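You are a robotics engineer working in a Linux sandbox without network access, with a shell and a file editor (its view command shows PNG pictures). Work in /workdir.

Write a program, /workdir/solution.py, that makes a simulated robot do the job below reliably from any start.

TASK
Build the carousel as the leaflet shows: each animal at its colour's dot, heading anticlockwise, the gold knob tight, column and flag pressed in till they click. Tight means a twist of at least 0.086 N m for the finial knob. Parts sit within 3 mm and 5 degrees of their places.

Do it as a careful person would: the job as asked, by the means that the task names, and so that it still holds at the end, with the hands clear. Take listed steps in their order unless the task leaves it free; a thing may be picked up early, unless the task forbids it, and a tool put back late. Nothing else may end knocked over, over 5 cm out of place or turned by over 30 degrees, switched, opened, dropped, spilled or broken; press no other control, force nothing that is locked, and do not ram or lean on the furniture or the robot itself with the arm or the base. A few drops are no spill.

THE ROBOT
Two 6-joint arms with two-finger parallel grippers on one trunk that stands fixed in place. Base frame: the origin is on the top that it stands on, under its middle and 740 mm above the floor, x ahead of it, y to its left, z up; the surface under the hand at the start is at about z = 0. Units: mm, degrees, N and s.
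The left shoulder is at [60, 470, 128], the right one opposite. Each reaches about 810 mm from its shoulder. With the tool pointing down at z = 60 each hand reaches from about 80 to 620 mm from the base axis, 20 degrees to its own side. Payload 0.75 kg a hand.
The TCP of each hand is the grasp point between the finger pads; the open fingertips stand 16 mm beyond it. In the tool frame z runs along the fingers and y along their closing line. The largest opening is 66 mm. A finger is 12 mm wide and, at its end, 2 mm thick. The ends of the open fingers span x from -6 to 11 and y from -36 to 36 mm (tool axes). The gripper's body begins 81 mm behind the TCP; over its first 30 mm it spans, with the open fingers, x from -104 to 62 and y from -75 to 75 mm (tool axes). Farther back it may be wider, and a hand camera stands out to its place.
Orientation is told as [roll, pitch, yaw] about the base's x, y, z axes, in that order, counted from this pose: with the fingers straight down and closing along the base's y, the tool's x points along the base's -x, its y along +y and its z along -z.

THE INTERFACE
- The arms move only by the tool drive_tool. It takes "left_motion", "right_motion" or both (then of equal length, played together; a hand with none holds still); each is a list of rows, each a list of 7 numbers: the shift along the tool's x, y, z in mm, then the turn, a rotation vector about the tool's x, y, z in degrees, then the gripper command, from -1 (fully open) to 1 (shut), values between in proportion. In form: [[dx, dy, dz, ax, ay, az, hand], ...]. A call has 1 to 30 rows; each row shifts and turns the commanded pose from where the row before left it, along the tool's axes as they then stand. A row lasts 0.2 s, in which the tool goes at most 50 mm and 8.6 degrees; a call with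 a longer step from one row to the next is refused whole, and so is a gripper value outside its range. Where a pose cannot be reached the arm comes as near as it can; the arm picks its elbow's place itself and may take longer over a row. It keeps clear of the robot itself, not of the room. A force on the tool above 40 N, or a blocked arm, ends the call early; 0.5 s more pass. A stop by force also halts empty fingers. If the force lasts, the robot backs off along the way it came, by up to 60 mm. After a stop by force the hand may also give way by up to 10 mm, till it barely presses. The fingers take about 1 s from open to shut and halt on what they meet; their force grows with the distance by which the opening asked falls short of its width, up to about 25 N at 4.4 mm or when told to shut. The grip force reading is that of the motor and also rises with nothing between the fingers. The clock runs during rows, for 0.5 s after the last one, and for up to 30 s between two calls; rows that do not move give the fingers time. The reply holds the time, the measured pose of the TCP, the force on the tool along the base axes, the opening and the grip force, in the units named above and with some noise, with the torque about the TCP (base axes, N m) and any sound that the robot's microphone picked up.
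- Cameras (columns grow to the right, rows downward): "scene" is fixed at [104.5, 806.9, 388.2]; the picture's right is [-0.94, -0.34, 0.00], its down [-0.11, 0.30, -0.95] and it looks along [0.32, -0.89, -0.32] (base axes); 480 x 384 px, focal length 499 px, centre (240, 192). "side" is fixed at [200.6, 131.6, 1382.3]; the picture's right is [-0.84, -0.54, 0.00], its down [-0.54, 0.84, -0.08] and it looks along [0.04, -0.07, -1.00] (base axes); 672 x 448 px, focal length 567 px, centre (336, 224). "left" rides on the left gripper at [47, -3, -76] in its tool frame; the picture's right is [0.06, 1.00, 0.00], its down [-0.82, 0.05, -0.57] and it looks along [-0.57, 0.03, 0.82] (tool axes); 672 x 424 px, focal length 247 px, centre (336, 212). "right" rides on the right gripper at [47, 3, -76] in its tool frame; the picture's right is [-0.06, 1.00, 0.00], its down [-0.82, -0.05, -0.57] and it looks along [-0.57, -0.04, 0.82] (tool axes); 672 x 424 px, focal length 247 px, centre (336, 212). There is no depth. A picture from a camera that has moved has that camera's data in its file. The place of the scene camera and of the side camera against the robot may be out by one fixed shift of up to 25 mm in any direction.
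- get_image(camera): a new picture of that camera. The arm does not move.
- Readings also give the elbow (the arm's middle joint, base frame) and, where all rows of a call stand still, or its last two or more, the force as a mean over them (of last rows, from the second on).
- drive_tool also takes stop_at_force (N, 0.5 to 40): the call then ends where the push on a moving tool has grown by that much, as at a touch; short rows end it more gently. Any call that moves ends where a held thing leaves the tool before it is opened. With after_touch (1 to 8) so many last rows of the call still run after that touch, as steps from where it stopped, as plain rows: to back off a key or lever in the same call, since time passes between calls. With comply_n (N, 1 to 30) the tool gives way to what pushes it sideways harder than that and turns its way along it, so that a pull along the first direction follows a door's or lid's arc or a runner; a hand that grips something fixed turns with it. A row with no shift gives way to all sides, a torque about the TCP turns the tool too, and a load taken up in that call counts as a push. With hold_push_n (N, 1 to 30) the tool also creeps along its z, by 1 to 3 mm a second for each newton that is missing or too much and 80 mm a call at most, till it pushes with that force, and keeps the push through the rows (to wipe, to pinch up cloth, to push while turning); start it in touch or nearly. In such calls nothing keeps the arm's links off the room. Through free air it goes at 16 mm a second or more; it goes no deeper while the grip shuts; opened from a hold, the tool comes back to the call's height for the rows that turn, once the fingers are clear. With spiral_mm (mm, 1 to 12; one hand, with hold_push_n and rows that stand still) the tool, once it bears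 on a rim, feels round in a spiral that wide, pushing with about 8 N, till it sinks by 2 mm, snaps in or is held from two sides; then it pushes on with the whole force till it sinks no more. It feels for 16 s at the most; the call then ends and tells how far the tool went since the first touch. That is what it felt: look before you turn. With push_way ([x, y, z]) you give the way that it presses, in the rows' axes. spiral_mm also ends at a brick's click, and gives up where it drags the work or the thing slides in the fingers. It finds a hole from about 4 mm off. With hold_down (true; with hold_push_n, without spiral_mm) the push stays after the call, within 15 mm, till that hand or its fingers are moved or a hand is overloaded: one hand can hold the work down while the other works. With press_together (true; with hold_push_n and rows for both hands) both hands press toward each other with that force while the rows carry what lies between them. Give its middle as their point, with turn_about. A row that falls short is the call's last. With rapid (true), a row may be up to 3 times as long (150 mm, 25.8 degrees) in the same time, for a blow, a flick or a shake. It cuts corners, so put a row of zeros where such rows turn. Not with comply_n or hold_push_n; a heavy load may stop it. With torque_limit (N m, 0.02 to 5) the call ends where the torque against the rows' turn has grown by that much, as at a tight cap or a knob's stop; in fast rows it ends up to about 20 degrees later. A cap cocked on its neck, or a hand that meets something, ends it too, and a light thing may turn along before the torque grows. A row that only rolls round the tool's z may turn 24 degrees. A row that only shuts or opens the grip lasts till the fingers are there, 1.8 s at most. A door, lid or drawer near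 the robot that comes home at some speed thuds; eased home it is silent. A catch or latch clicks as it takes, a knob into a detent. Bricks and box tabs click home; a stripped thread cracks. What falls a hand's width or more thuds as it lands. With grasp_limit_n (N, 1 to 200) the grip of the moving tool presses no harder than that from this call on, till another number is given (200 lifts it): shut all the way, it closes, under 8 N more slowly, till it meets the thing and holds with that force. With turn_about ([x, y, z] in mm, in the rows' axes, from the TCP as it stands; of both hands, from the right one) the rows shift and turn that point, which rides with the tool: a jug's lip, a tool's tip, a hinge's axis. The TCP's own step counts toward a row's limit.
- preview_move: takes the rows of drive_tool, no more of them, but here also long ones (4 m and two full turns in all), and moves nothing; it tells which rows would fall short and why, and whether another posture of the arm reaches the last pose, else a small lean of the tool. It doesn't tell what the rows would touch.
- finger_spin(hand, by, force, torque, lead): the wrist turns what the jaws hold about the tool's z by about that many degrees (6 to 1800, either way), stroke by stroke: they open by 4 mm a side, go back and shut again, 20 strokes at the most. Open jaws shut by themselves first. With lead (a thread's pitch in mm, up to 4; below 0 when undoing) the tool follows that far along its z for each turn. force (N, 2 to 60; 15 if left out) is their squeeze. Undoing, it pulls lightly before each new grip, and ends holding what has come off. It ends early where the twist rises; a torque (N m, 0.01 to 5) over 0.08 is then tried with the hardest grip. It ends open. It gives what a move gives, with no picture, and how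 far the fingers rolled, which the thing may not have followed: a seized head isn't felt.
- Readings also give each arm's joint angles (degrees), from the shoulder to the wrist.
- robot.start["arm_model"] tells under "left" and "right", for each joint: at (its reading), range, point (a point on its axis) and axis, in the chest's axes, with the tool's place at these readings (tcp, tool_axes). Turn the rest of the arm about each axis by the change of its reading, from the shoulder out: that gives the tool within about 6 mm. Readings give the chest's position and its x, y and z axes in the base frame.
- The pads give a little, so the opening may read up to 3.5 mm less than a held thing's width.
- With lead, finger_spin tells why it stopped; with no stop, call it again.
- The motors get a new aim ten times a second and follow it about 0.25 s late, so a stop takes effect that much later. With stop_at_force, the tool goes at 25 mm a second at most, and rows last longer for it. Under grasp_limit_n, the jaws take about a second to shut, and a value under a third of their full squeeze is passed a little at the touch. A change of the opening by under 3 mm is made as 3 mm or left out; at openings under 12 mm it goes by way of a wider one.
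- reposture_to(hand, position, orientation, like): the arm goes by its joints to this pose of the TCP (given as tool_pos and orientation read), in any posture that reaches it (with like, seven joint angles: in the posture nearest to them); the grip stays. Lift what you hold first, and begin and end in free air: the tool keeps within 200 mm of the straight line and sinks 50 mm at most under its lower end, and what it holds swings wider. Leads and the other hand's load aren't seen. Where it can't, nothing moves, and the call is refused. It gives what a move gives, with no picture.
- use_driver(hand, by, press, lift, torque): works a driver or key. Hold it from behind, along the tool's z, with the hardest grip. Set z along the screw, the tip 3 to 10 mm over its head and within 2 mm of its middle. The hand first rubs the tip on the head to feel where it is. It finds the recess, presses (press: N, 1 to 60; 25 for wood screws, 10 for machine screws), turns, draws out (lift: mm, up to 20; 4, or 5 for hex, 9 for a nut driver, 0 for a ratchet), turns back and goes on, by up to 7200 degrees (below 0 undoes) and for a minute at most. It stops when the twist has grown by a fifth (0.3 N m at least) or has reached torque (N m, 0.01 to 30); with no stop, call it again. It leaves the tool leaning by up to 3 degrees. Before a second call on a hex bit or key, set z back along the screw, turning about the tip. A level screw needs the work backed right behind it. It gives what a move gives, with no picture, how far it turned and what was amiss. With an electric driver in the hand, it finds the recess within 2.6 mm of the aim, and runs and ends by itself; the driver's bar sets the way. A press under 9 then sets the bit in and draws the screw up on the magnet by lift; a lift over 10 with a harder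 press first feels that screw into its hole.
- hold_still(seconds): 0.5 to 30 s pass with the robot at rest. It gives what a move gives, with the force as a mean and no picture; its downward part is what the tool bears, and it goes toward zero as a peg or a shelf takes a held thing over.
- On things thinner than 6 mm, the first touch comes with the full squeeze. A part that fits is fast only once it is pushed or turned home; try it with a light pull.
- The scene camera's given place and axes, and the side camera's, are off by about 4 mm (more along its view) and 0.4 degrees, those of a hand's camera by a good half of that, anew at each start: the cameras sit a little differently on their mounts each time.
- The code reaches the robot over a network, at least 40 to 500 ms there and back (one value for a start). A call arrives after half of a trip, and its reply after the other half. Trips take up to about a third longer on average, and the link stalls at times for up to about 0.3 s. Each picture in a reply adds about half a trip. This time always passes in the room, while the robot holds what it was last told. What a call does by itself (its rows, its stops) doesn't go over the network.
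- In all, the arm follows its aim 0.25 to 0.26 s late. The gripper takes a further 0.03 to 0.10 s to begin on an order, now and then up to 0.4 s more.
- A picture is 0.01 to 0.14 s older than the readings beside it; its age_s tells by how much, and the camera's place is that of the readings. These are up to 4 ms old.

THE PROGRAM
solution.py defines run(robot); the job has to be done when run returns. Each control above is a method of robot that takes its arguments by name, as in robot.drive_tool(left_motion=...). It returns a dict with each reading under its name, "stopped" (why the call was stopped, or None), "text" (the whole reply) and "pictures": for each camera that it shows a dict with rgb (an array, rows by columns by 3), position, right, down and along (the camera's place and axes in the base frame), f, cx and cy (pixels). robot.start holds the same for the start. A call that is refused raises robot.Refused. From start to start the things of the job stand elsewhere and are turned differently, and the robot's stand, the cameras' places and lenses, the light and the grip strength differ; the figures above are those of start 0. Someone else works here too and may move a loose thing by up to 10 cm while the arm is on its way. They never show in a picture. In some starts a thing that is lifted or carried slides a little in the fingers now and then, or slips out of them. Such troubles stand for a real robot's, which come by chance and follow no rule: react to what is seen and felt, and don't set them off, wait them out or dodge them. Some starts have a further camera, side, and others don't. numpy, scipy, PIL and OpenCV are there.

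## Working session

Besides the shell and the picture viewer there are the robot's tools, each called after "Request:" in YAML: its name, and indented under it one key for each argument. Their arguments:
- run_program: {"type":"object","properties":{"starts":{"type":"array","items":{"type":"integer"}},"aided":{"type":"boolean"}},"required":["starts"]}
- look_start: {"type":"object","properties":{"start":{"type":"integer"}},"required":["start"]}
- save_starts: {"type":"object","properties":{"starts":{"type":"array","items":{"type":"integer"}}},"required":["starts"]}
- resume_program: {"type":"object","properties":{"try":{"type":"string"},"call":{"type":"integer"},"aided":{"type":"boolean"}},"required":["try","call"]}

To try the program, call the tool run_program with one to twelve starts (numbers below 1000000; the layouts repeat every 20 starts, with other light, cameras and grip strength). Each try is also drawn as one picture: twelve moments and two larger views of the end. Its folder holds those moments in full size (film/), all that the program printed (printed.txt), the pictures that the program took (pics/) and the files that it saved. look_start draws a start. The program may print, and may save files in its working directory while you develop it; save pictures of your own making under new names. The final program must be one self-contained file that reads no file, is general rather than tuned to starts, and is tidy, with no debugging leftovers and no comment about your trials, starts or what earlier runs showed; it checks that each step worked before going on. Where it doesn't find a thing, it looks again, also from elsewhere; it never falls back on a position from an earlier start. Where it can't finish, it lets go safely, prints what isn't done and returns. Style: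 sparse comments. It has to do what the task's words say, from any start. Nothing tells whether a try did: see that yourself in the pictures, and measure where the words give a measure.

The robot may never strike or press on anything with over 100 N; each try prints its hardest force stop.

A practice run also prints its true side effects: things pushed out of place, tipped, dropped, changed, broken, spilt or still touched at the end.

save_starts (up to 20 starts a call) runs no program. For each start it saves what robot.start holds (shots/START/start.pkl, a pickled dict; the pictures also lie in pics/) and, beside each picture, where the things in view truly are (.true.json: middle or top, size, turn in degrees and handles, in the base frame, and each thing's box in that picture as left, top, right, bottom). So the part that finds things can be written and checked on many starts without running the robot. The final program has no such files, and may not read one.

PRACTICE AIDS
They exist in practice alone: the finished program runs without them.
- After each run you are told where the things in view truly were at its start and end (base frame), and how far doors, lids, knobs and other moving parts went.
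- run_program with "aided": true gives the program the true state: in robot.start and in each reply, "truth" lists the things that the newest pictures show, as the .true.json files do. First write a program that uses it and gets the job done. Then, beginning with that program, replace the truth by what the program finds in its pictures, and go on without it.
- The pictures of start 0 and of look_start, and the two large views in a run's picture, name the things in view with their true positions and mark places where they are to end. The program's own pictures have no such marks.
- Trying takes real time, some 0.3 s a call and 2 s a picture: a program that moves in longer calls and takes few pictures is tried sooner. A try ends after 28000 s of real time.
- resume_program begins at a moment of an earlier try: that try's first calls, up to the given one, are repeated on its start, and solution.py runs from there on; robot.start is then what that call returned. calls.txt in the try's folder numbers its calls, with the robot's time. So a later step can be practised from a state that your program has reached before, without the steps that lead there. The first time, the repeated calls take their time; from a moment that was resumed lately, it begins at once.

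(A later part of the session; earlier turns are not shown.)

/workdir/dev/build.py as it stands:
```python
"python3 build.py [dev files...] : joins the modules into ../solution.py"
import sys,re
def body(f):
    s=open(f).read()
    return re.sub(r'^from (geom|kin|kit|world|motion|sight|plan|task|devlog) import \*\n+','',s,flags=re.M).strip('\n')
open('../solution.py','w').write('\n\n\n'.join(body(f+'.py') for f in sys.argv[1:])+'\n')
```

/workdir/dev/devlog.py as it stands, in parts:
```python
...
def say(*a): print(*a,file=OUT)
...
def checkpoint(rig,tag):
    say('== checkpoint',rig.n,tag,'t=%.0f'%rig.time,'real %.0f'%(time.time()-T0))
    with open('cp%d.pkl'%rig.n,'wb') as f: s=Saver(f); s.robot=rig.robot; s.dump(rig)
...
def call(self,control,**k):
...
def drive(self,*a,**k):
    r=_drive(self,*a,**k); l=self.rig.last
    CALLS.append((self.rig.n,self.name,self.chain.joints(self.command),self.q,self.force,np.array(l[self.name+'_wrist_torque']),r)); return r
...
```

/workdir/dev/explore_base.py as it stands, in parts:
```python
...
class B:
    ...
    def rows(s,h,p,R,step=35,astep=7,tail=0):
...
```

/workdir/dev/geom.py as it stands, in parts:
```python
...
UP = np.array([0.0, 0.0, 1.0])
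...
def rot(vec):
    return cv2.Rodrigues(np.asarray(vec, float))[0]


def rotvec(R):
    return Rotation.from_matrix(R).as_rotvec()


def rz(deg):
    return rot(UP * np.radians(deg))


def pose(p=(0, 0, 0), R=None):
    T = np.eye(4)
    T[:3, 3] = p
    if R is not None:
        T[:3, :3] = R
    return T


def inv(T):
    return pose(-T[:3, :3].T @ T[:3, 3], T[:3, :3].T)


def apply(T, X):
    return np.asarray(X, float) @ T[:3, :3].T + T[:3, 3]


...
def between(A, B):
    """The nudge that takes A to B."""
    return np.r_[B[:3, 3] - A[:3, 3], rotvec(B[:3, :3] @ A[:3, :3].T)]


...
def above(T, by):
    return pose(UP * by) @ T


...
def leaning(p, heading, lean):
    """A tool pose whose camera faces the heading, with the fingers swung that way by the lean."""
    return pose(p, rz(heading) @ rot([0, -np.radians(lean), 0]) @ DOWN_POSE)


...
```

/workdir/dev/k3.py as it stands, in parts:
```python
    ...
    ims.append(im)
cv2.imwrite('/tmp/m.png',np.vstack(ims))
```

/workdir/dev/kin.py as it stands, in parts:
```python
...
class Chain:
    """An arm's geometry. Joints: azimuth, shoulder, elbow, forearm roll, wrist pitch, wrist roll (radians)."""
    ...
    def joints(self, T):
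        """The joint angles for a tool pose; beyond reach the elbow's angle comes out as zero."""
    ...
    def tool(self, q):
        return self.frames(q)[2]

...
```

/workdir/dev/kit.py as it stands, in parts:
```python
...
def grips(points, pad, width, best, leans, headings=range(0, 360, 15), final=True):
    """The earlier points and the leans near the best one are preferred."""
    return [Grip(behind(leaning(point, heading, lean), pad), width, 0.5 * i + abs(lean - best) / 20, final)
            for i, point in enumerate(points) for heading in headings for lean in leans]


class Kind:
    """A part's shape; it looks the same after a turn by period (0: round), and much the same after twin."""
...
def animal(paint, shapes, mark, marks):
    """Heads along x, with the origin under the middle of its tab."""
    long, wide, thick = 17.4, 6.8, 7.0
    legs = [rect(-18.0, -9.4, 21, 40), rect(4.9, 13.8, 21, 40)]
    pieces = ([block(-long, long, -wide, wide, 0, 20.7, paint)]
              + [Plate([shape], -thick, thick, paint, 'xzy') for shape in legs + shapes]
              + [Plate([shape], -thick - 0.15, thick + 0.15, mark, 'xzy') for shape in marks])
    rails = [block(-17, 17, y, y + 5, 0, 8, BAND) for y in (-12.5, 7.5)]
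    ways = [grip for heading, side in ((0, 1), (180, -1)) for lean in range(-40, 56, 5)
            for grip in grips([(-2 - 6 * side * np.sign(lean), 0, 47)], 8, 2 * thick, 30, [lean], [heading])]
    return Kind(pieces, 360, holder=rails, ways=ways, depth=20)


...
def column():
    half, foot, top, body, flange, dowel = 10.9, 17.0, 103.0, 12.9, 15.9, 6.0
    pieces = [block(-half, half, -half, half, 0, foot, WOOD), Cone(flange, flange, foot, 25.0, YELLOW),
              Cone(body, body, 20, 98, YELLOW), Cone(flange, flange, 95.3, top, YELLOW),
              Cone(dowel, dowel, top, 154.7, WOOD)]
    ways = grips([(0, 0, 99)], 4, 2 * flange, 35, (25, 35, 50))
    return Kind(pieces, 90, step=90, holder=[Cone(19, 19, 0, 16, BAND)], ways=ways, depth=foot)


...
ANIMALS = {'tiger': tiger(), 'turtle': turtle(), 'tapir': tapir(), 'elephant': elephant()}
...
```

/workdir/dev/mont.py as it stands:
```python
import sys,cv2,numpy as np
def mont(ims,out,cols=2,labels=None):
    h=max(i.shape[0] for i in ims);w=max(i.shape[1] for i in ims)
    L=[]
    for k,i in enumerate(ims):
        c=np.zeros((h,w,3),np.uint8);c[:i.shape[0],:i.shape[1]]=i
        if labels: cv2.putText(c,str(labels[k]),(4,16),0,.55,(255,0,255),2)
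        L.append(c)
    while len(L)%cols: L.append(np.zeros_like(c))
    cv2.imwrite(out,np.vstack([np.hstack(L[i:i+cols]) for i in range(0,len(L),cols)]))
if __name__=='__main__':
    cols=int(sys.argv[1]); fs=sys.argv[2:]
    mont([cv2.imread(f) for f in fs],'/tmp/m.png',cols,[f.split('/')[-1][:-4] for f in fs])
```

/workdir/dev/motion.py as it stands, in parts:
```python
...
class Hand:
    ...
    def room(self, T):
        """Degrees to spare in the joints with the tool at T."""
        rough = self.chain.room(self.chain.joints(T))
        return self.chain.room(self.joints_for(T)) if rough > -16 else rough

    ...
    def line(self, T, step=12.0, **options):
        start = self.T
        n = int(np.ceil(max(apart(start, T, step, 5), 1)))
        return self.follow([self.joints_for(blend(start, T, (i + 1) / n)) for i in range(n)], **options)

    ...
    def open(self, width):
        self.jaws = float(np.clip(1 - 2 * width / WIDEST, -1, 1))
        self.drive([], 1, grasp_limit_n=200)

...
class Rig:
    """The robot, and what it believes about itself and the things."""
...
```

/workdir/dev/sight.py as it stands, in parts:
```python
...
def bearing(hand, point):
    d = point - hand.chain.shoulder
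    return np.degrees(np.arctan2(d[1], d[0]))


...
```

```bash
cd /workdir/dev; export OMP_NUM_THREADS=1 OPENBLAS_NUM_THREADS=1; cat > k5.py <<'E'
from off import *
D=pickle.load(open('../runs/010_start0/d.pkl','rb')); S=pickle.load(open('../shots/0/start.pkl','rb'))
f=lambda v:' '.join('%5.2f'%x for x in v)
h=int(sys.argv[1]); name=('left','right')[h]
ch=Chain(S['arm_model'][name],np.array(S['chest position']))
k=[1,1,1,57.3,57.3,57.3]
print(np.degrees(D[0][2][h][1]))
prev=D[11]
for i in range(12,len(D),4):
    C0=ch.tool(prev[2][h][0]); C=ch.tool(D[i][2][h][0]); R0=prev[2][h][3]; R=D[i][2][h][3]; R3=D[i+3][2][h][3]
    print('dC',f(between(C0,C)*k),'|dR',f(between(R0,R)*k),'|lag3',f(between(R3,C)*k),'|F',D[i+3][2][h][4])
    prev=D[i+3]
E
python3 k5.py 0 | head -26; python3 k5.py 1 | head -26
```

```text
[-49.83   4.91  98.64  -0.12  46.55   0.06]
dC -9.90 -2.50  8.00 -1.55 -0.96 -1.67 |dR -8.30 -2.00  6.40 -1.13 -0.82 -1.65 |lag3 -0.40 -0.80  4.29 -0.41 -0.68  0.03 |F [ 1.8 -4.4  0.5]
dC -4.97 -1.09  3.94 -0.78 -0.48 -0.83 |dR -3.50 -1.50  4.10 -0.52 -0.63 -0.59 |lag3 -1.27 -0.79  4.33 -0.67 -0.53 -0.20 |F [ 2.6 -2.5  0.8]
dC  1.49  0.32 -1.18  0.23  0.14  0.25 |dR  0.00  0.20  0.00  0.00  0.00  0.00 |lag3 -0.08 -1.07  2.75 -0.27 -0.26 -0.05 |F [ 1.3 -1.4  0.4]
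dC  1.49  0.33 -1.18  0.23  0.14  0.25 |dR  0.40  0.30  0.10  0.00  0.00  0.20 |lag3  0.51 -1.15  0.57 -0.01  0.01 -0.06 |F [-0.6  0.2 -2. ]
dC  1.49  0.34 -1.18  0.23  0.14  0.25 |dR  0.50  0.20  0.10  0.05 -0.07 -0.05 |lag3  1.00 -1.01 -1.51  0.25  0.28  0.13 |F [-1.3  0.  -1.4]
dC  1.49  0.35 -1.19  0.23  0.14  0.25 |dR  0.40  1.10 -0.30  0.26  0.31  0.25 |lag3  1.49 -2.27 -2.90  0.30  0.18  0.04 |F [-1.   0.9  0.1]
dC  1.49  0.35 -1.19  0.23  0.14  0.25 |dR  0.40 -0.10 -0.20 -0.05  0.07  0.05 |lag3  2.18 -1.81 -3.59  0.58  0.26  0.24 |F [-1.2  0.5  1.2]
dC  1.49  0.36 -1.20  0.23  0.14  0.25 |dR  1.50  0.80 -1.50  0.37 -0.14  0.41 |lag3  1.37 -1.35 -2.49  0.40  0.28 -0.02 |F [-1.8  1.7 -1.5]
dC  1.49  0.37 -1.20  0.23  0.14  0.25 |dR  0.30  0.60 -0.50  0.05  0.26  0.29 |lag3  1.95 -1.38 -3.29  0.42  0.37 -0.02 |F [-1.4  1.7  0.3]
dC  1.48  0.38 -1.20  0.23  0.14  0.25 |dR  0.20 -0.20 -1.30  0.10  0.19  0.15 |lag3  2.74 -0.69 -3.19  0.55  0.32 -0.02 |F [-0.9  0.9 -0.2]
dC  1.48  0.39 -1.21  0.23  0.14  0.25 |dR  2.10  1.30 -1.30  0.15  0.13  0.20 |lag3  1.22 -1.30 -3.50  0.52  0.47  0.03 |F [-1.3  2.7 -0.4]
dC  1.48  0.40 -1.21  0.23  0.14  0.25 |dR  0.30  0.00 -1.30  0.10  0.19  0.15 |lag3  2.00 -0.80 -3.61  0.65  0.42  0.03 |F [-1.6  1.5  0.4]
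dC -1.48 -0.40  1.21 -0.23 -0.14 -0.25 |dR -0.10  0.40 -0.20  0.02  0.13  0.25 |lag3  0.52 -1.20 -2.60  0.40  0.15 -0.37 |F [-0.7  0.4 -1.1]
dC -1.48 -0.39  1.21 -0.23 -0.14 -0.25 |dR -0.90 -0.70 -0.20  0.05 -0.07 -0.25 |lag3  0.44 -0.89 -0.69  0.03  0.00 -0.37 |F [ 0.7 -1.3  0.4]
dC -1.48 -0.38  1.20 -0.23 -0.14 -0.25 |dR -0.70  0.00 -1.40 -0.00  0.00 -0.30 |lag3  0.45 -1.58  2.31 -0.20 -0.14 -0.32 |F [ 1.1 -2.4 -0.9]
dC -1.49 -0.37  1.20 -0.23 -0.14 -0.25 |dR -0.50 -0.40  0.10 -0.05  0.07 -0.25 |lag3 -0.03 -1.45  3.01 -0.38 -0.35 -0.22 |F [ 0.  -0.2 -0.4]
dC -1.49 -0.36  1.20 -0.23 -0.14 -0.25 |dR -0.40 -1.10  0.10 -0.21 -0.06 -0.15 |lag3 -0.32 -0.71  4.21 -0.27 -0.44 -0.26 |F [ 1.6 -2.3 -0.8]
dC -1.49 -0.35  1.19 -0.23 -0.14 -0.25 |dR -0.90 -0.10  0.00  0.00 -0.00 -0.20 |lag3 -0.11 -0.47  5.20 -0.51 -0.58 -0.21 |F [ 2.4 -2.9  0. ]
dC -1.49 -0.35  1.19 -0.23 -0.14 -0.25 |dR -1.10 -0.80  0.30  0.11 -0.13 -0.20 |lag3  0.00 -0.11  5.49 -0.64 -0.53 -0.21 |F [ 2.  -2.8  0.2]
dC -1.49 -0.34  1.18 -0.23 -0.14 -0.25 |dR -0.70 -0.60  0.00 -0.11  0.13 -0.31 |lag3  0.11  0.15  5.77 -0.77 -0.48 -0.11 |F [ 1.7 -2.4  0.3]
dC -1.49 -0.33  1.18 -0.23 -0.14 -0.25 |dR -0.10  0.00  0.20 -0.05  0.07 -0.05 |lag3 -1.08 -0.07  5.85 -0.93 -0.56 -0.36 |F [ 1.  -2.3 -0.6]
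dC -1.49 -0.32  1.18 -0.23 -0.14 -0.25 |dR -1.30 -1.20  2.40 -0.73 -0.04 -0.47 |lag3 -0.87  0.41  4.53 -0.35 -0.60 -0.14 |F [ 2.  -3.1  0. ]
dC  9.93  2.29 -7.92  1.56  0.96  1.66 |dR  5.00  4.40 -1.50  0.81  0.10  1.17 |lag3  2.56 -1.00 -2.99  0.42  0.38  0.20 |F [-1.3  1.9 -1.3]
dC  0.50  0.13 -0.40  0.08  0.05  0.08 |dR  0.20  0.00  0.20  0.00  0.00  0.00 |lag3  2.35 -0.68 -3.69  0.50  0.43  0.18 |F [-1.1  0.8  0. ]
dC  0.49  0.13 -0.40  0.08  0.05  0.08 |dR  0.10 -0.20 -1.00  0.05  0.26  0.09 |lag3  1.95 -0.25 -3.59  0.60  0.28  0.07 |F [-2.2  2.   1. ]
[58.83 25.02 74.06  0.28 51.62 -1.45]
dC  7.51 -9.28 11.57  1.38 -1.18 -1.76 |dR  7.90 -6.10  8.80  1.03 -0.61 -1.30 |lag3 -0.39 -1.03 10.61  1.27 -0.65 -0.37 |F [2.1 5.  0. ]
dC  3.59 -4.77  5.73  0.69 -0.59 -0.87 |dR  3.00 -3.80  4.70  0.81 -0.79 -0.86 |lag3  0.20 -1.09 10.95  1.07 -0.41 -0.18 |F [3.3 4.5 0.8]
dC -1.06  1.44 -1.72 -0.21  0.18  0.26 |dR -0.60 -0.40 -0.10 -0.03  0.32 -0.14 |lag3  0.04  0.24  7.23  0.72 -0.45  0.22 |F [ 0.6  1.1 -1.7]
dC -1.07  1.43 -1.72 -0.21  0.18  0.26 |dR -0.20  0.20  0.20  0.04 -0.12  0.25 |lag3 -0.54  0.98  4.21  0.39 -0.09  0.14 |F [-0.8 -0.7 -1.1]
dC -1.08  1.42 -1.72 -0.21  0.18  0.26 |dR -1.50  0.70  0.00 -0.04  0.12  0.25 |lag3  0.08  1.10  1.09  0.10 -0.05  0.09 |F [-1.2 -1.  -0.7]
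dC -1.09  1.42 -1.73 -0.21  0.18  0.26 |dR -0.10 -0.10  0.00 -0.04 -0.07  0.15 |lag3 -0.72  1.92 -1.14 -0.07  0.20  0.11 |F [-0.2 -1.5 -1.3]
dC -1.11  1.41 -1.73 -0.21  0.18  0.26 |dR -1.20  0.90 -0.10 -0.04 -0.07  0.15 |lag3 -0.12  2.23 -2.07 -0.23  0.44  0.12 |F [-0.3 -0.4  1.4]
dC -1.12  1.40 -1.73 -0.21  0.18  0.26 |dR -0.90 -0.20 -0.30 -0.21  0.23  0.15 |lag3 -0.34  3.03 -3.50 -0.23  0.39  0.13 |F [-1.4 -2.5 -0.4]
dC -1.13  1.39 -1.74 -0.21  0.18  0.26 |dR -0.70  0.50 -1.40 -0.04  0.12  0.15 |lag3 -0.46  2.82 -3.83 -0.39  0.45  0.14 |F [-1.7 -3.  -0.1]
dC -1.14  1.39 -1.74 -0.21  0.18  0.26 |dR -1.20  0.70 -0.20 -0.00 -0.00  0.20 |lag3  0.00  3.01 -4.87 -0.56  0.50  0.15 |F [-1.  -2.4  0. ]
dC -1.15  1.38 -1.74 -0.21  0.18  0.26 |dR -1.10  0.40 -2.60 -0.82  0.38  0.15 |lag3 -0.04  2.49 -4.61  0.01  0.22  0.11 |F [-0.9 -3.2 -1.4]
dC -1.16  1.37 -1.74 -0.21  0.18  0.26 |dR -2.10  1.30  0.20 -0.00  0.00  0.10 |lag3  1.10  2.16 -5.86 -0.20  0.39  0.18 |F [-1.1 -2.1  0.7]
dC  1.16 -1.37  1.74  0.21 -0.18 -0.26 |dR  0.00  0.10 -0.10  0.00  0.00  0.00 |lag3  2.06  0.79 -3.61  0.10  0.17 -0.09 |F [-0.7 -1.1 -0.3]
dC  1.15 -1.38  1.74  0.21 -0.18 -0.26 |dR  1.80 -0.10  0.20  0.22 -0.22 -0.15 |lag3  1.30  0.01 -0.67  0.13  0.09 -0.05 |F [1.7 2.2 1.7]
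dC  1.14 -1.39  1.74  0.21 -0.18 -0.26 |dR  1.20 -0.60 -0.10  0.00 -0.00  0.10 |lag3  0.84 -0.38  1.47  0.34 -0.09 -0.31 |F [ 0.9  0.4 -0.6]
dC  1.13 -1.39  1.74  0.21 -0.18 -0.26 |dR  0.90 -0.40  0.20  0.04 -0.12 -0.25 |lag3  0.86 -1.07  3.30  0.50 -0.14 -0.22 |F [1. 2. 1.]
dC  1.12 -1.40  1.73  0.21 -0.18 -0.26 |dR  0.90 -0.30  0.10  0.09 -0.05 -0.20 |lag3  0.98 -1.37  5.43  0.58 -0.34 -0.24 |F [1.4 2.6 0.6]
dC  1.11 -1.41  1.73  0.21 -0.18 -0.26 |dR  1.40 -1.10  0.20 -0.22 -0.37 -0.46 |lag3  0.88 -1.58  6.36  0.87 -0.37 -0.10 |F [1.5 1.4 0.7]
dC  1.09 -1.42  1.73  0.21 -0.18 -0.26 |dR  0.50  0.00  0.20  0.17 -0.10 -0.20 |lag3  0.88 -2.30  7.19  0.82 -0.40 -0.06 |F [0.8 2.8 0.4]
dC  1.08 -1.42  1.72  0.21 -0.18 -0.26 |dR  1.10 -1.20  0.10  0.00 -0.00 -0.10 |lag3  0.46 -1.72  8.31  1.07 -0.51 -0.16 |F [3.4 4.5 1.8]
dC  1.07 -1.43  1.72  0.21 -0.18 -0.26 |dR  0.20 -0.60  0.00 -0.00 -0.00 -0.20 |lag3  0.64 -1.66  9.13  1.19 -0.64 -0.13 |F [ 2.1  3.  -1.3]
dC  1.06 -1.44  1.72  0.21 -0.18 -0.26 |dR  1.80 -0.20  1.00  0.16 -0.50 -0.21 |lag3 -0.00 -1.99  9.55  1.24 -0.32 -0.07 |F [ 2.2  4.1 -0.1]
dC -7.29  9.45 -11.50 -1.38  1.18  1.75 |dR -7.30  5.10  1.30  0.05  0.47  1.37 |lag3  0.31  0.86 -3.66 -0.19  0.41  0.11 |F [-1.8 -4.4 -1.9]
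dC -0.38  0.46 -0.58 -0.07  0.06  0.09 |dR -0.20  0.20  0.00  0.00  0.00  0.00 |lag3  0.24  0.62 -4.43 -0.26  0.47  0.19 |F [-1.6 -2.7 -0.5]
dC -0.38  0.46 -0.58 -0.07  0.06  0.09 |dR  0.00  0.10  0.00  0.00  0.00  0.00 |lag3 -0.04  0.49 -4.41 -0.25  0.48  0.18 |F [-0.4 -0.6  0.7]
```

```bash
cd /workdir/dev; cat > x6.py <<'E'
from devlog import *
def run(robot):
    rig=Rig(robot); L,R=rig.hands; D=[]
    T={L:leaning([330,150,190],-50,30),R:leaning([330,-20,190],60,30)}
    L.line(T[L]); R.line(T[R])
    def rec(tag):
        l=rig.last; D.append((tag,l['time'],[(h.command,h.tool.read,h.force,np.array(l[h.name+'_wrist_torque']),np.array(l[h.name+'_joint angles'])) for h in rig.hands]))
    def go(tag,fn,rest=0):
        k={}
        for h in rig.hands:
            C=fn(h); X=inv(h.command)@C; h.command=C
            k[h.name+'_motion']=[[float(v) for v in (*X[:3,3],*np.degrees(rotvec(X[:3,:3])),-1)]]+[[0,0,0,0,0,0,-1]]*rest
        rig.call('drive_tool',**k); rec(tag)
    def tool(d): return lambda h:h.command@pose(d[:3],rot(np.radians(d[3:])))
    for tag,d,n in(('roll',[0,0,0,0,0,.12],20),('pitch',[0,0,0,0,.15,0],24),('side',[0,.25,0,0,0,0],24)):
        for s in(1,-1):
            for i in range(n): go(tag,tool(np.array(d)*s))
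    go('up',lambda h:above(h.command,30),1); go('dn',lambda h:above(h.command,-18),1)
    for i in range(24): go('down',lambda h:above(h.command,-.8))
    pickle.dump(D,open('d.pkl','wb'))
    for h in rig.hands:
        for dz in(0,0,10,-10):
            l=rig.last; p=np.array(l[h.name+'_tool_pos'])+[0,0,dz]; t=l['time']
            rig.call('reposture_to',hand=h.name,position=list(p),orientation=list(l[h.name+'_orientation']),like=list(l[h.name+'_joint angles']))
            say(h.name,dz,rig.last['time']-t,h.tool.read[:3,3]-p,np.array(rig.last[h.name+'_orientation'])-l[h.name+'_orientation'],h.force)
    say(rig.text)
E
python3 build.py geom kin kit world motion sight plan task devlog x6
```

```text
(no output)
```

Request:
run_program:
  starts: [0]
  aided: true

```text
start 0: the program ran to its end; ended at 200 s after 172 calls; force stops 0; side effects: none; picture: runs/011_start0/film.png
truly, at the start (base frame, mm): carousel plinth middle [298.0, 32.0, 20.0], turned 169.0 degrees; wooden elephant middle [254.0, 356.0, 37.0], turned -92.0 degrees; wooden tiger middle [249.0, 250.0, 37.0], turned -92.0 degrees; wooden turtle middle [319.0, 355.0, 33.0], turned -92.0 degrees; wooden tapir middle [314.0, 244.0, 36.0], turned -92.0 degrees; striped pole middle [405.0, 383.0, 63.0], turned 178.0 degrees; striped pole middle [403.0, 327.0, 63.0], turned 178.0 degrees; striped pole middle [400.0, 271.0, 63.0], turned 178.0 degrees; striped pole middle [398.0, 215.0, 63.0], turned 178.0 degrees; carousel canopy middle [354.0, -298.0, 24.0], turned -177.0 degrees; centre column middle [251.0, -185.0, 82.0], turned -97.0 degrees; finial knob middle [223.0, -262.0, 16.0], turned 173.0 degrees; pennant flag middle [224.0, -347.0, 28.0], turned -97.0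 degrees; carousel parts tray middle [332.0, 302.0, 13.0], turned -92.0 degrees; carousel parts tray middle [323.0, -274.0, 10.0], turned -97.0 degrees; carousel leaflet middle [595.0, 15.0, 133.0], turned -91.0 degrees
truly, at the end (base frame, mm): carousel plinth middle [298.0, 32.0, 20.0], turned 169.0 degrees; wooden elephant middle [254.0, 356.0, 37.0], turned -92.0 degrees; wooden tiger middle [249.0, 250.0, 37.0], turned -92.0 degrees; wooden turtle middle [319.0, 355.0, 33.0], turned -92.0 degrees; wooden tapir middle [314.0, 244.0, 36.0], turned -92.0 degrees; striped pole middle [405.0, 383.0, 63.0], turned 178.0 degrees; striped pole middle [403.0, 327.0, 63.0], turned 178.0 degrees; striped pole middle [400.0, 271.0, 63.0], turned 178.0 degrees; striped pole middle [398.0, 215.0, 63.0], turned 178.0 degrees; carousel canopy middle [354.0, -298.0, 24.0], turned -177.0 degrees; centre column middle [251.0, -185.0, 82.0], turned -97.0 degrees; finial knob middle [223.0, -262.0, 16.0], turned 173.0 degrees; pennant flag middle [224.0, -347.0, 28.0], turned -97.0 degrees; carousel parts tray middle [332.0, 302.0, 13.0], turned -92.0 degrees; carousel leaflet middle [595.0, 15.0, 133.0], turned -91.0 degrees; carousel parts tray middle [323.0, -274.0, 10.0], turned -97.0 degrees
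```

```bash
cd /workdir/dev; export OMP_NUM_THREADS=1 OPENBLAS_NUM_THREADS=1; tail -32 ../runs/011_start0/out.txt | cut -c1-220; cat > k6.py <<'E'
from off import *
D=pickle.load(open('../runs/011_start0/d.pkl','rb')); S=pickle.load(open('../shots/0/start.pkl','rb'))
W,H=1400,900; im=np.full((H,W,3),255,np.uint8)
for h,name in enumerate(('left','right')):
    ch=Chain(S['arm_model'][name],np.array(S['chest position']))
    C=np.degrees([ch.joints(d[2][h][0]) for d in D]); Q=np.degrees([ch.joints(d[2][h][1]) for d in D])
    for j in range(6):
        lo=min(C[:136,j].min(),Q[:136,j].min())-.1; hi=max(C[:136,j].max(),Q[:136,j].max())+.1
        y=lambda v:(150*j+145-np.clip((v-lo)/(hi-lo),0,1)*140)
        x=700*h+10+np.arange(len(D))*4.2
        for V,col in((C,(0,0,255)),(Q,(255,0,0))): cv2.polylines(im,[np.c_[x,y(V[:,j])].astype(np.int32)],False,col,1,cv2.LINE_AA)
        cv2.putText(im,'J%d range %.1f'%(j+1,hi-lo),(700*h+10,150*j+15),0,.45,(0,0,0),1)
    for i in(20,40,64,88,112,136): cv2.line(im,(int(700*h+10+4.2*(i-.5)),0),(int(700*h+10+4.2*(i-.5)),H),(200,200,200))
cv2.imwrite('/tmp/m.png',im)
E
python3 k6.py
```

```text
left 0 1.1999999999999886 [ 0.  -0.1 -0.7] [0.  0.1 0. ] [-0.8  0.2  2.2]
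left 0 1.0999999999999943 [-0.1  0.4 -0.7] [0.  0.2 0. ] [ 0.7 -0.3  1.6]
left 10 1.1000000000000227 [-1.7  2.2 -9.5] [0.  1.2 0. ] [-3.7  1.7 -2.6]
left -10 1.1999999999999886 [-0.6  0.4 -0.1] [-0.1  0.3  0. ] [ 0.4 -1.   3. ]
right 0 1.0999999999999943 [-0.6 -0.3 -3. ] [0.  0.3 0. ] [-0.8 -1.   0.9]
right 0 1.0999999999999943 [-0.1 -0.4 -2.2] [0.  0.4 0. ] [-0.5 -0.5  0.5]
right 10 1.3000000000000114 [-1.6 -2.4 -8.8] [0.  1.1 0. ] [-3.6 -4.6 -2.1]
right -10 1.0999999999999943 [-0.4 -0.9 -1.5] [0.  0.5 0. ] [0.  0.2 1.7]
time: 199.6
left_tool_pos: [325.6, 155.5, 178.7]
left_orientation: [-0.2, -29.2, -49.8]
left_contact_force: [-0.6, 0.7, 1.7]
left_wrist_torque: [0.09, 0.09, -0.01]
left_opening: 66.1
left_grip_force: 0.1
left_joint angles: [49.7, -6.6, 0.0, 112.0, 0.3, 45.4, -0.4]
left_elbow: [76.0, 450.8, 432.9]
right_tool_pos: [327.2, -26.1, 173.5]
right_orientation: [-0.2, -28.2, 60.0]
right_contact_force: [0.0, 0.2, 1.7]
right_wrist_torque: [-0.1, 0.08, -0.06]
right_opening: 66.1
right_grip_force: 0.1
right_joint angles: [58.8, 13.7, 0.0, 87.0, 0.5, 51.1, -1.4]
right_elbow: [126.9, -360.1, 405.0]
chest position: [0.1, 0.1, 127.9]
chest axes: [[1.0, 0.0, 0.0], [0.0, 1.0, 0.0], [0.0, 0.0, 1.0]]
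```

View /tmp/m.png

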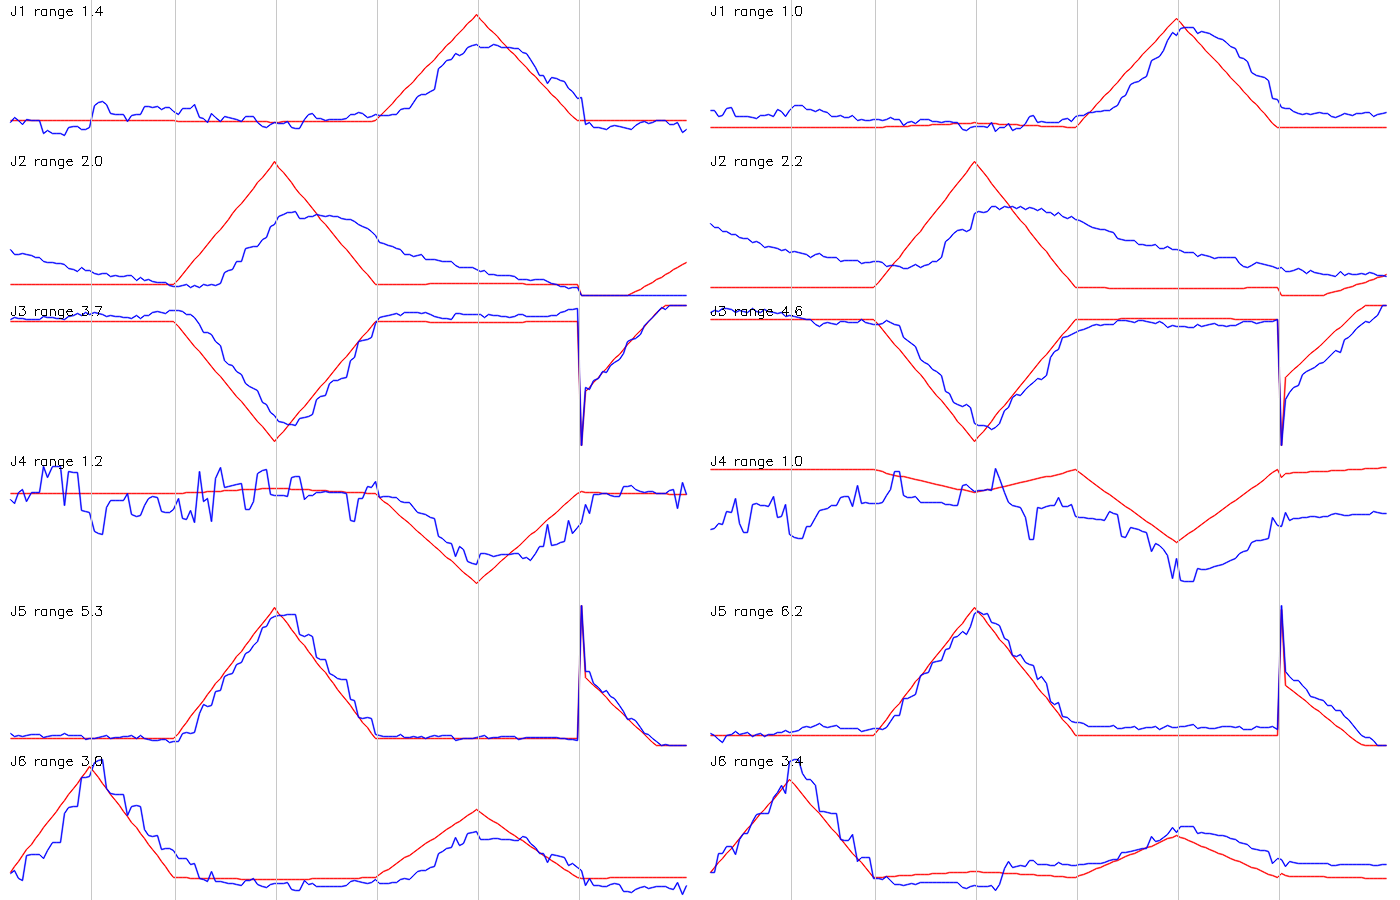

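```bash
cd /workdir/dev; export OMP_NUM_THREADS=1 OPENBLAS_NUM_THREADS=1; cat > k7.py <<'E'
from off import *
D=pickle.load(open('../runs/011_start0/d.pkl','rb'))
f=lambda v:' '.join('%5.2f'%x for x in v)
k=np.array([1,1,1,57.3,57.3,57.3])
for i in list(range(88,112,2))+list(range(136,len(D))):
    s=D[i][0]
    for h,a in((0,-50),(1,60)):
        M=np.kron(np.eye(2),rz(-a)); s+=' | '+f(M@between(D[i][2][h][0],D[i][2][h][1])*k)
    print(s)
E
python3 k7.py
```

```text
side | -0.10  0.09 -5.39 -0.09  0.83  0.17 |  0.94 -0.40 -8.04 -0.16  1.23 -0.13
side | -0.38 -0.43 -5.49 -0.09  0.83  0.17 |  0.84 -0.72 -7.94 -0.16  1.13 -0.13
side | -0.60 -0.88 -5.39 -0.09  0.83  0.17 |  0.57 -1.15 -7.94 -0.16  1.13 -0.13
side | -0.70 -1.03 -4.99 -0.09  0.73  0.17 |  0.52 -1.57 -7.84 -0.16  1.13 -0.13
side | -0.80 -1.19 -4.79 -0.09  0.73  0.17 |  0.32 -1.72 -7.64 -0.07  1.13 -0.18
side | -0.70 -1.25 -4.69 -0.09  0.73  0.17 |  0.09 -2.01 -7.24 -0.16  1.03 -0.23
side | -0.65 -1.54 -4.09 -0.09  0.63  0.17 |  0.07 -1.48 -6.94 -0.07  1.03 -0.18
side | -0.33 -0.73 -3.39 -0.09  0.53  0.17 |  0.06 -1.76 -6.54 -0.07  0.93 -0.18
side | -0.37 -0.81 -3.19 -0.09  0.53  0.17 |  0.04 -2.03 -6.14 -0.07  0.93 -0.18
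side | -0.46 -1.10 -3.39 -0.09  0.43  0.07 |  0.16 -1.54 -5.94 -0.07  0.93 -0.18
side | -0.55 -1.40 -3.09 -0.09  0.43  0.17 |  0.22 -1.54 -5.34 -0.07  0.83 -0.18
side | -0.58 -1.62 -2.99 -0.09  0.43  0.07 |  0.54 -1.40 -4.74 -0.16  0.73 -0.23
up | -1.79  0.98 -11.09 -0.18  1.23  0.12 |  0.56  0.32 -7.14 -0.16  1.13 -0.13
dn | -1.09 -0.53 -1.19 -0.18  0.33  0.12 |  1.40  0.46 -0.94 -0.16  0.43 -0.03
down | -0.87 -0.58 -0.39 -0.18  0.33  0.02 |  1.28  0.28 -1.34 -0.16  0.43 -0.13
down | -0.45 -0.54 -0.39 -0.09  0.13  0.07 |  1.24  0.14 -1.44 -0.16  0.43 -0.13
down | -0.31 -0.53  0.31 -0.09  0.03  0.07 |  1.07  0.04 -1.34 -0.16  0.53 -0.13
down | -0.37 -0.60  0.71 -0.09 -0.07  0.07 |  0.40 -0.00 -2.44 -0.16  0.63 -0.13
down | -0.51 -0.62  1.21 -0.09  0.03  0.07 |  0.48  0.05 -1.74 -0.16  0.53 -0.13
down | -0.67 -0.49  1.61 -0.09 -0.07  0.07 |  1.20  0.00 -1.14 -0.16  0.33 -0.13
down | -0.74 -0.42  2.01 -0.09 -0.07  0.07 |  1.07  0.04 -0.54 -0.16  0.33 -0.13
down | -0.24 -0.45  2.81 -0.09 -0.27  0.07 |  0.93  0.08 -0.34 -0.16  0.33 -0.13
down | -0.18 -0.37  2.41 -0.09 -0.27  0.17 |  0.84  0.03  0.36 -0.16  0.33 -0.13
down | -0.60 -0.41  1.81 -0.09 -0.27  0.17 |  1.07  0.04  0.76 -0.16  0.23 -0.13
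down | -0.88 -0.44  2.01 -0.09 -0.17  0.17 |  0.58 -0.12  0.86 -0.16  0.33 -0.13
down | -0.83 -0.22  2.51 -0.09 -0.17  0.17 |  0.72 -0.16  1.26 -0.16  0.23 -0.13
down | -0.42 -0.04  3.31 -0.09 -0.37  0.17 |  1.12 -0.05  1.86 -0.16  0.23 -0.13
down | -0.78 -0.00  2.91 -0.09 -0.37  0.17 |  0.26  0.03  0.66 -0.16  0.33 -0.13
down | -1.13 -0.10  2.91 -0.09 -0.27  0.17 |  0.40 -0.00  0.86 -0.16  0.33 -0.13
down | -0.98 -0.09  3.51 -0.09 -0.37  0.17 |  0.53 -0.04  1.16 -0.16  0.23 -0.13
down | -1.00  0.05  3.01 -0.09 -0.27  0.17 |  0.71  0.06  1.46 -0.16  0.13 -0.13
down | -1.14  0.04  3.51 -0.09 -0.37  0.17 |  0.93  0.08  1.56 -0.16  0.03 -0.13
down | -1.14  0.04  4.11 -0.09 -0.27  0.17 |  0.79  0.11  1.96 -0.16  0.03 -0.13
down | -1.05 -0.17  4.61 -0.09 -0.37  0.17 |  1.02  0.13  2.66 -0.16  0.03 -0.13
down | -0.69 -0.21  5.11 -0.09 -0.47  0.17 |  0.81 -0.11  2.96 -0.16  0.03 -0.13
down | -0.74 -0.42  4.81 -0.18 -0.57  0.12 |  1.20  0.00  3.76 -0.16 -0.17 -0.13
down | -0.94 -0.65  5.11 -0.09 -0.57  0.17 |  0.35  0.08  2.46 -0.16  0.03 -0.13
down | -1.08 -0.67  5.21 -0.09 -0.57  0.07 |  0.21  0.12  2.66 -0.16  0.03 -0.13
```

```bash
cd /workdir/dev
cat p1.py
```

```text
"offline feasibility on the 20 layouts"
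from plan import *
import pickle,json,glob,time,sys
np.set_printoptions(suppress=True,linewidth=170,precision=1)
class Bot:
    def __init__(s,n): s.start=pickle.load(open('../shots/%d/start.pkl'%n,'rb'))
def layout(n):
    th={}
    for f in glob.glob('../shots/%d/pics/*.true.json'%n):
        for t in json.load(open(f))['things']: th[(t['name'],tuple(t['centre']))]=t
    return list(th.values())
def setup(n):
    rig=Rig(Bot(n)); rig.floor=4; K=dict(ANIMALS,plinth=PLINTH,column=COLUMN,pole=POLE,canopy=CANOPY,knob=KNOB,flag=FLAG)
    for t in layout(n):
        k=t['name'].split()[-1]
        if k in K:
            x=Thing(rig.belief,k,K[k]); x.put(pose([*t['centre'][:2],0 if k=='plinth' else 4],rz(t['yaw']))@pose([-9*(k=='flag')-3*(k in('elephant','turtle','tapir')),0,0]),STANDING); rig.things.append(x)
    rig.back=max(400,max(apply(t.T,t.kind.hull)[:,0].max() for t in rig.things))+15
    return rig
def desc(T): z=T[:3,2]; return 'h%4.0f l%2.0f'%(np.degrees(np.arctan2(-T[1,0],-T[0,0])),np.degrees(np.arccos(-z[2])))
if __name__=='__main__':
  for n in map(int,sys.argv[1:]):
    rig=setup(n); N={t.name:t for t in rig.things}; pl=N['plinth']; out=[]; more=[]
    spin=lambda T,s:[T@pose(R=rz(a)) for a in range(0,360,s)]
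    far=lambda T:-norm((pl.T@T)[:3,3]-rig.left.chain.shoulder)
    jobs=[(N['column'],spin(pose([0,0,23]),90))]
    jobs+=sorted([(N[a],[pose(R=rz(90*k))@pose([55,0,20],rz(90))]) for k,a in enumerate(ANIMALS)],key=lambda j:far(j[1][0]))
    holes=sorted([pose([*polar(75,45+90*k),20]) for k in range(4)],key=far)
    jobs+=[(p,spin(h,15)) for p,h in zip(sorted([t for t in rig.things if t.name=='pole'],key=lambda t:t.T[1,3]),holes)]
    jobs+=[(N['canopy'],spin(pose([0,0,126]),90)),(N['knob'],spin(pose([0,0,165.6]),15)),(N['flag'],spin(pose([0,0,181.6]),15))]
    t0=time.time()
    for p,seats in jobs:
        c,h,g,goal=Planner(rig,p).move(p.T,[pl.T@s for s in seats],p.kind.depth+p.kind.rise,True)
        out.append('%s %s'%(p.name[:3],'%s%.1f %s'%(h.name[0],c,desc(goal@g.T)) if h else '-----'))
        if p.name in ANIMALS and not h:
            P=Planner(rig,p)
            for hh in rig.hands:
                ok=lambda T,r:[('-' if g.T[0,0]>0 else '+')+str(round(np.degrees(np.arcsin(-g.T[2,0])))) for g in p.kind.grips if P.cost(hh,g,T,r,False)<1e9 and P.cost(hh,g,T,r,True)<1e9]
                more.append('      %s %s pick %s place %s'%(p.name,hh.name,' '.join(ok(p.T,35)),' '.join(ok(pl.T@seats[0],45))))
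        p.put(goal if h else pl.T@seats[0],SEATED)
    print(n,' | '.join(out),'%.0fs'%(time.time()-t0),*['\n'+m for m in more],flush=True)
```

```bash
cd /workdir/dev; export OMP_NUM_THREADS=1 OPENBLAS_NUM_THREADS=1
python3 - <<'E'
import re
s=open('kit.py').read()
s=s.replace("ways = grips([(0, 0, 99)], 4, 2 * flange, 35, (25, 35, 50))","ways = grips([(0, 0, 45)], 4, 2 * body, 50, (50, 57))")
s=s.replace("return Kind(pieces, 360, holder=rails, ways=ways, depth=20)","return Kind(pieces, 360, holder=rails, ways=ways, depth=17.5)")
s=s.replace("ways=ways, depth=20)","ways=ways, depth=17.5)")
open('kit.py','w').write(s)
s=open('p1.py').read()
s=s.replace("p.kind.depth+p.kind.rise,True)\n","True)\n").replace("if p.name in ANIMALS and not h:","if 0:").replace("pose([55,0,20]","pose([55,0,22.5]").replace("45+90*k),20]","45+90*k),22.5]")
s=s.replace("    for p,seats in jobs:","    for p,seats in jobs[:int(os.environ.get('N',99))]:").replace("import pickle,","import os,pickle,")
open('p1.py','w').write(s)
E
N=1 python3 p1.py $(seq 0 19)
```

```text
0 col l3.8 h-146 l50 0s
1 col r3.8 h 113 l50 0s
2 col r3.8 h 107 l50 0s
3 col l3.9 h-120 l50 0s
4 col r4.0 h   0 l50 0s
5 col l4.0 h-135 l50 0s
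6 col l3.9 h-122 l50 0s
7 col r3.7 h 102 l50 0s
8 col r3.9 h  -4 l50 0s
9 col l3.7 h  21 l50 0s
10 col r4.4 h 135 l50 0s
11 col r4.0 h 141 l50 0s
12 col l3.9 h-122 l50 0s
13 col l3.9 h  20 l50 0s
14 col l3.7 h-133 l50 0s
15 col r4.1 h 140 l50 0s
16 col r3.9 h   1 l50 0s
17 col l3.5 h-121 l50 0s
18 col l3.7 h  -2 l50 0s
19 col r4.1 h 146 l50 0s
```

```bash
cd /workdir/dev; export OMP_NUM_THREADS=1 OPENBLAS_NUM_THREADS=1
cat > x7.py <<'E'
from devlog import *
def run(robot):
    rig=Rig(robot); D=[]; rng=np.random.default_rng(int(abs(robot.start['left_tool_pos'][0])*10))
    L,R=rig.hands
    R.line(leaning([215,-330,270],40,10))
    for h in rig.hands:
        if h is R: L.line(leaning([215,330,270],-40,10))
        for trial,(g,k) in enumerate(((.3,0),(.7,0),(.3,.7),(.6,.7),(.3,1.5),(.6,1.5),(0,0))):
            p=np.array([rng.uniform(230,340),rng.uniform(-40,90),125])
            T=leaning(p,bearing(h,p)+rng.uniform(-30,30),35); pt=apply(inv(T),p-UP*75)
            if h.room(above(T,30))<3: T=leaning(p,bearing(h,p),45); pt=apply(inv(T),p-UP*75)
            h.line(above(T,30),step=40); h.line(above(T,12),step=6); 
            place=apply(T,pt)+np.r_[rng.normal(size=2)*.5,0]
            rig.call('hold_still',seconds=3)
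            last=np.zeros(2); rows=[]; M=rz(-bearing(h,p))
            for i in range(12):
                m=place-apply(h.T,pt); rows.append(np.r_[M@m,h.force[2]])
                s=g*m[:2]+k*(m[:2]-last); last=m[:2]
                h.drive([pose([*s,-1.0])@h.command])
            D.append((h.name,g,k,np.array(rows)))
    pickle.dump(D,open('d.pkl','wb')); checkpoint(rig,'end')
E
python3 build.py geom kin kit world motion sight plan task devlog x7
```

```text
(no output)
```

Request:
run_program:
  starts: [0,1,7]
  aided: true

```text
start 0: the program ran to its end; ended at 314 s after 213 calls; force stops 0; side effects: none; picture: runs/012_start0/film.png
truly, at the start (base frame, mm): carousel plinth middle [298.0, 32.0, 20.0], turned 169.0 degrees; wooden elephant middle [254.0, 356.0, 37.0], turned -92.0 degrees; wooden tiger middle [249.0, 250.0, 37.0], turned -92.0 degrees; wooden turtle middle [319.0, 355.0, 33.0], turned -92.0 degrees; wooden tapir middle [314.0, 244.0, 36.0], turned -92.0 degrees; striped pole middle [405.0, 383.0, 63.0], turned 178.0 degrees; striped pole middle [403.0, 327.0, 63.0], turned 178.0 degrees; striped pole middle [400.0, 271.0, 63.0], turned 178.0 degrees; striped pole middle [398.0, 215.0, 63.0], turned 178.0 degrees; carousel canopy middle [354.0, -298.0, 24.0], turned -177.0 degrees; centre column middle [251.0, -185.0, 82.0], turned -97.0 degrees; finial knob middle [223.0, -262.0, 16.0], turned 173.0 degrees; pennant flag middle [224.0, -347.0, 28.0], turned -97.0 degrees; carousel parts tray middle [332.0, 302.0, 13.0], turned -92.0 degrees; carousel parts tray middle [323.0, -274.0, 10.0], turned -97.0 degrees; carousel leaflet middle [595.0, 15.0, 133.0], turned -91.0 degrees
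truly, at the end (base frame, mm): carousel plinth middle [298.0, 32.0, 20.0], turned 169.0 degrees; wooden elephant middle [254.0, 356.0, 37.0], turned -92.0 degrees; wooden tiger middle [249.0, 250.0, 37.0], turned -92.0 degrees; wooden turtle middle [319.0, 355.0, 33.0], turned -92.0 degrees; wooden tapir middle [314.0, 244.0, 36.0], turned -92.0 degrees; striped pole middle [405.0, 383.0, 63.0], turned 178.0 degrees; striped pole middle [403.0, 327.0, 63.0], turned 178.0 degrees; striped pole middle [400.0, 271.0, 63.0], turned 178.0 degrees; striped pole middle [398.0, 215.0, 63.0], turned 178.0 degrees; carousel canopy middle [354.0, -298.0, 24.0], turned -177.0 degrees; centre column middle [251.0, -185.0, 82.0], turned -97.0 degrees; finial knob middle [223.0, -262.0, 16.0], turned 173.0 degrees; pennant flag middle [224.0, -347.0, 28.0], turned -97.0 degrees; carousel parts tray middle [332.0, 302.0, 13.0], turned -92.0 degrees; carousel parts tray middle [323.0, -274.0, 10.0], turned -97.0 degrees; carousel leaflet middle [595.0, 15.0, 133.0], turned -91.0 degrees

start 1: the program ran to its end; ended at 265 s after 213 calls; force stops 0; side effects: none; picture: runs/012_start1/film.png
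truly, at the start (base frame, mm): carousel plinth middle [322.0, 47.0, 20.0], turned -22.0 degrees; wooden elephant middle [242.0, 361.0, 37.0], turned -90.0 degrees; wooden tiger middle [242.0, 255.0, 37.0], turned -90.0 degrees; wooden turtle middle [307.0, 362.0, 33.0], turned -90.0 degrees; wooden tapir middle [307.0, 251.0, 36.0], turned -90.0 degrees; striped pole middle [392.0, 394.0, 63.0], turned 180.0 degrees; striped pole middle [392.0, 338.0, 63.0], turned 180.0 degrees; striped pole middle [392.0, 282.0, 63.0], turned 180.0 degrees; striped pole middle [392.0, 226.0, 63.0], turned 180.0 degrees; carousel canopy middle [347.0, -281.0, 24.0], turned -177.0 degrees; centre column middle [244.0, -167.0, 82.0], turned -97.0 degrees; finial knob middle [216.0, -245.0, 16.0], turned 173.0 degrees; pennant flag middle [216.0, -329.0, 28.0], turned -97.0 degrees; carousel parts tray middle [322.0, 310.0, 13.0], turned -90.0 degrees; carousel parts tray middle [316.0, -257.0, 10.0], turned -97.0 degrees; carousel leaflet middle [588.0, 42.0, 133.0], turned -93.0 degrees
truly, at the end (base frame, mm): carousel plinth middle [322.0, 47.0, 20.0], turned -22.0 degrees; wooden elephant middle [242.0, 361.0, 37.0], turned -90.0 degrees; wooden tiger middle [242.0, 255.0, 37.0], turned -90.0 degrees; wooden turtle middle [307.0, 362.0, 33.0], turned -90.0 degrees; wooden tapir middle [307.0, 251.0, 36.0], turned -90.0 degrees; striped pole middle [392.0, 394.0, 63.0], turned 180.0 degrees; striped pole middle [392.0, 338.0, 63.0], turned 180.0 degrees; striped pole middle [392.0, 282.0, 63.0], turned 180.0 degrees; striped pole middle [392.0, 226.0, 63.0], turned 180.0 degrees; carousel canopy middle [347.0, -281.0, 24.0], turned -177.0 degrees; centre column middle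 [244.0, -167.0, 82.0], turned -97.0 degrees; finial knob middle [216.0, -245.0, 16.0], turned 173.0 degrees; pennant flag middle [216.0, -329.0, 28.0], turned -97.0 degrees; carousel parts tray middle [322.0, 310.0, 13.0], turned -90.0 degrees; carousel parts tray middle [316.0, -257.0, 10.0], turned -97.0 degrees; carousel leaflet middle [657.0, 61.0, 133.0], turned -113.0 degrees

start 7: the program ran to its end; ended at 234 s after 212 calls; force stops 0; side effects: none; picture: runs/012_start7/film.png
truly, at the start (base frame, mm): carousel plinth middle [315.0, 77.0, 20.0], turned -168.0 degrees; wooden elephant middle [207.0, 410.0, 37.0], turned -91.0 degrees; wooden tiger middle [206.0, 304.0, 37.0], turned -91.0 degrees; wooden turtle middle [272.0, 410.0, 33.0], turned -91.0 degrees; wooden tapir middle [271.0, 299.0, 36.0], turned -91.0 degrees; striped pole middle [358.0, 441.0, 63.0], turned 179.0 degrees; striped pole middle [357.0, 385.0, 63.0], turned 179.0 degrees; striped pole middle [356.0, 329.0, 63.0], turned 179.0 degrees; striped pole middle [355.0, 273.0, 63.0], turned 179.0 degrees; carousel canopy middle [294.0, -204.0, 24.0], turned -167.0 degrees; centre column middle [172.0, -111.0, 82.0], turned -87.0 degrees; finial knob middle [159.0, -191.0, 16.0], turned -177.0 degrees; pennant flag middle [173.0, -275.0, 28.0], turned -87.0 degrees; carousel parts tray middle [286.0, 358.0, 13.0], turned -91.0 degrees; carousel parts tray middle [259.0, -186.0, 10.0], turned -87.0 degrees; carousel leaflet middle [542.0, 33.0, 133.0], turned -91.0 degrees
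truly, at the end (base frame, mm): carousel plinth middle [315.0, 77.0, 20.0], turned -168.0 degrees; wooden elephant middle [207.0, 410.0, 37.0], turned -91.0 degrees; wooden tiger middle [206.0, 304.0, 37.0], turned -91.0 degrees; wooden turtle middle [272.0, 410.0, 33.0], turned -91.0 degrees; wooden tapir middle [271.0, 299.0, 36.0], turned -91.0 degrees; striped pole middle [358.0, 441.0, 63.0], turned 179.0 degrees; striped pole middle [357.0, 385.0, 63.0], turned 179.0 degrees; striped pole middle [356.0, 329.0, 63.0], turned 179.0 degrees; striped pole middle [355.0, 273.0, 63.0], turned 179.0 degrees; carousel canopy middle [294.0, -204.0, 24.0], turned -167.0 degrees; centre column middle [172.0, -111.0, 82.0], turned -87.0 degrees; finial knob middle [159.0, -191.0, 16.0], turned -177.0 degrees; pennant flag middle [173.0, -275.0, 28.0], turned -87.0 degrees; carousel parts tray middle [259.0, -186.0, 10.0], turned -87.0 degrees; carousel leaflet middle [542.0, 33.0, 133.0], turned -91.0 degrees; carousel parts tray middle [286.0, 358.0, 13.0], turned -91.0 degrees
```

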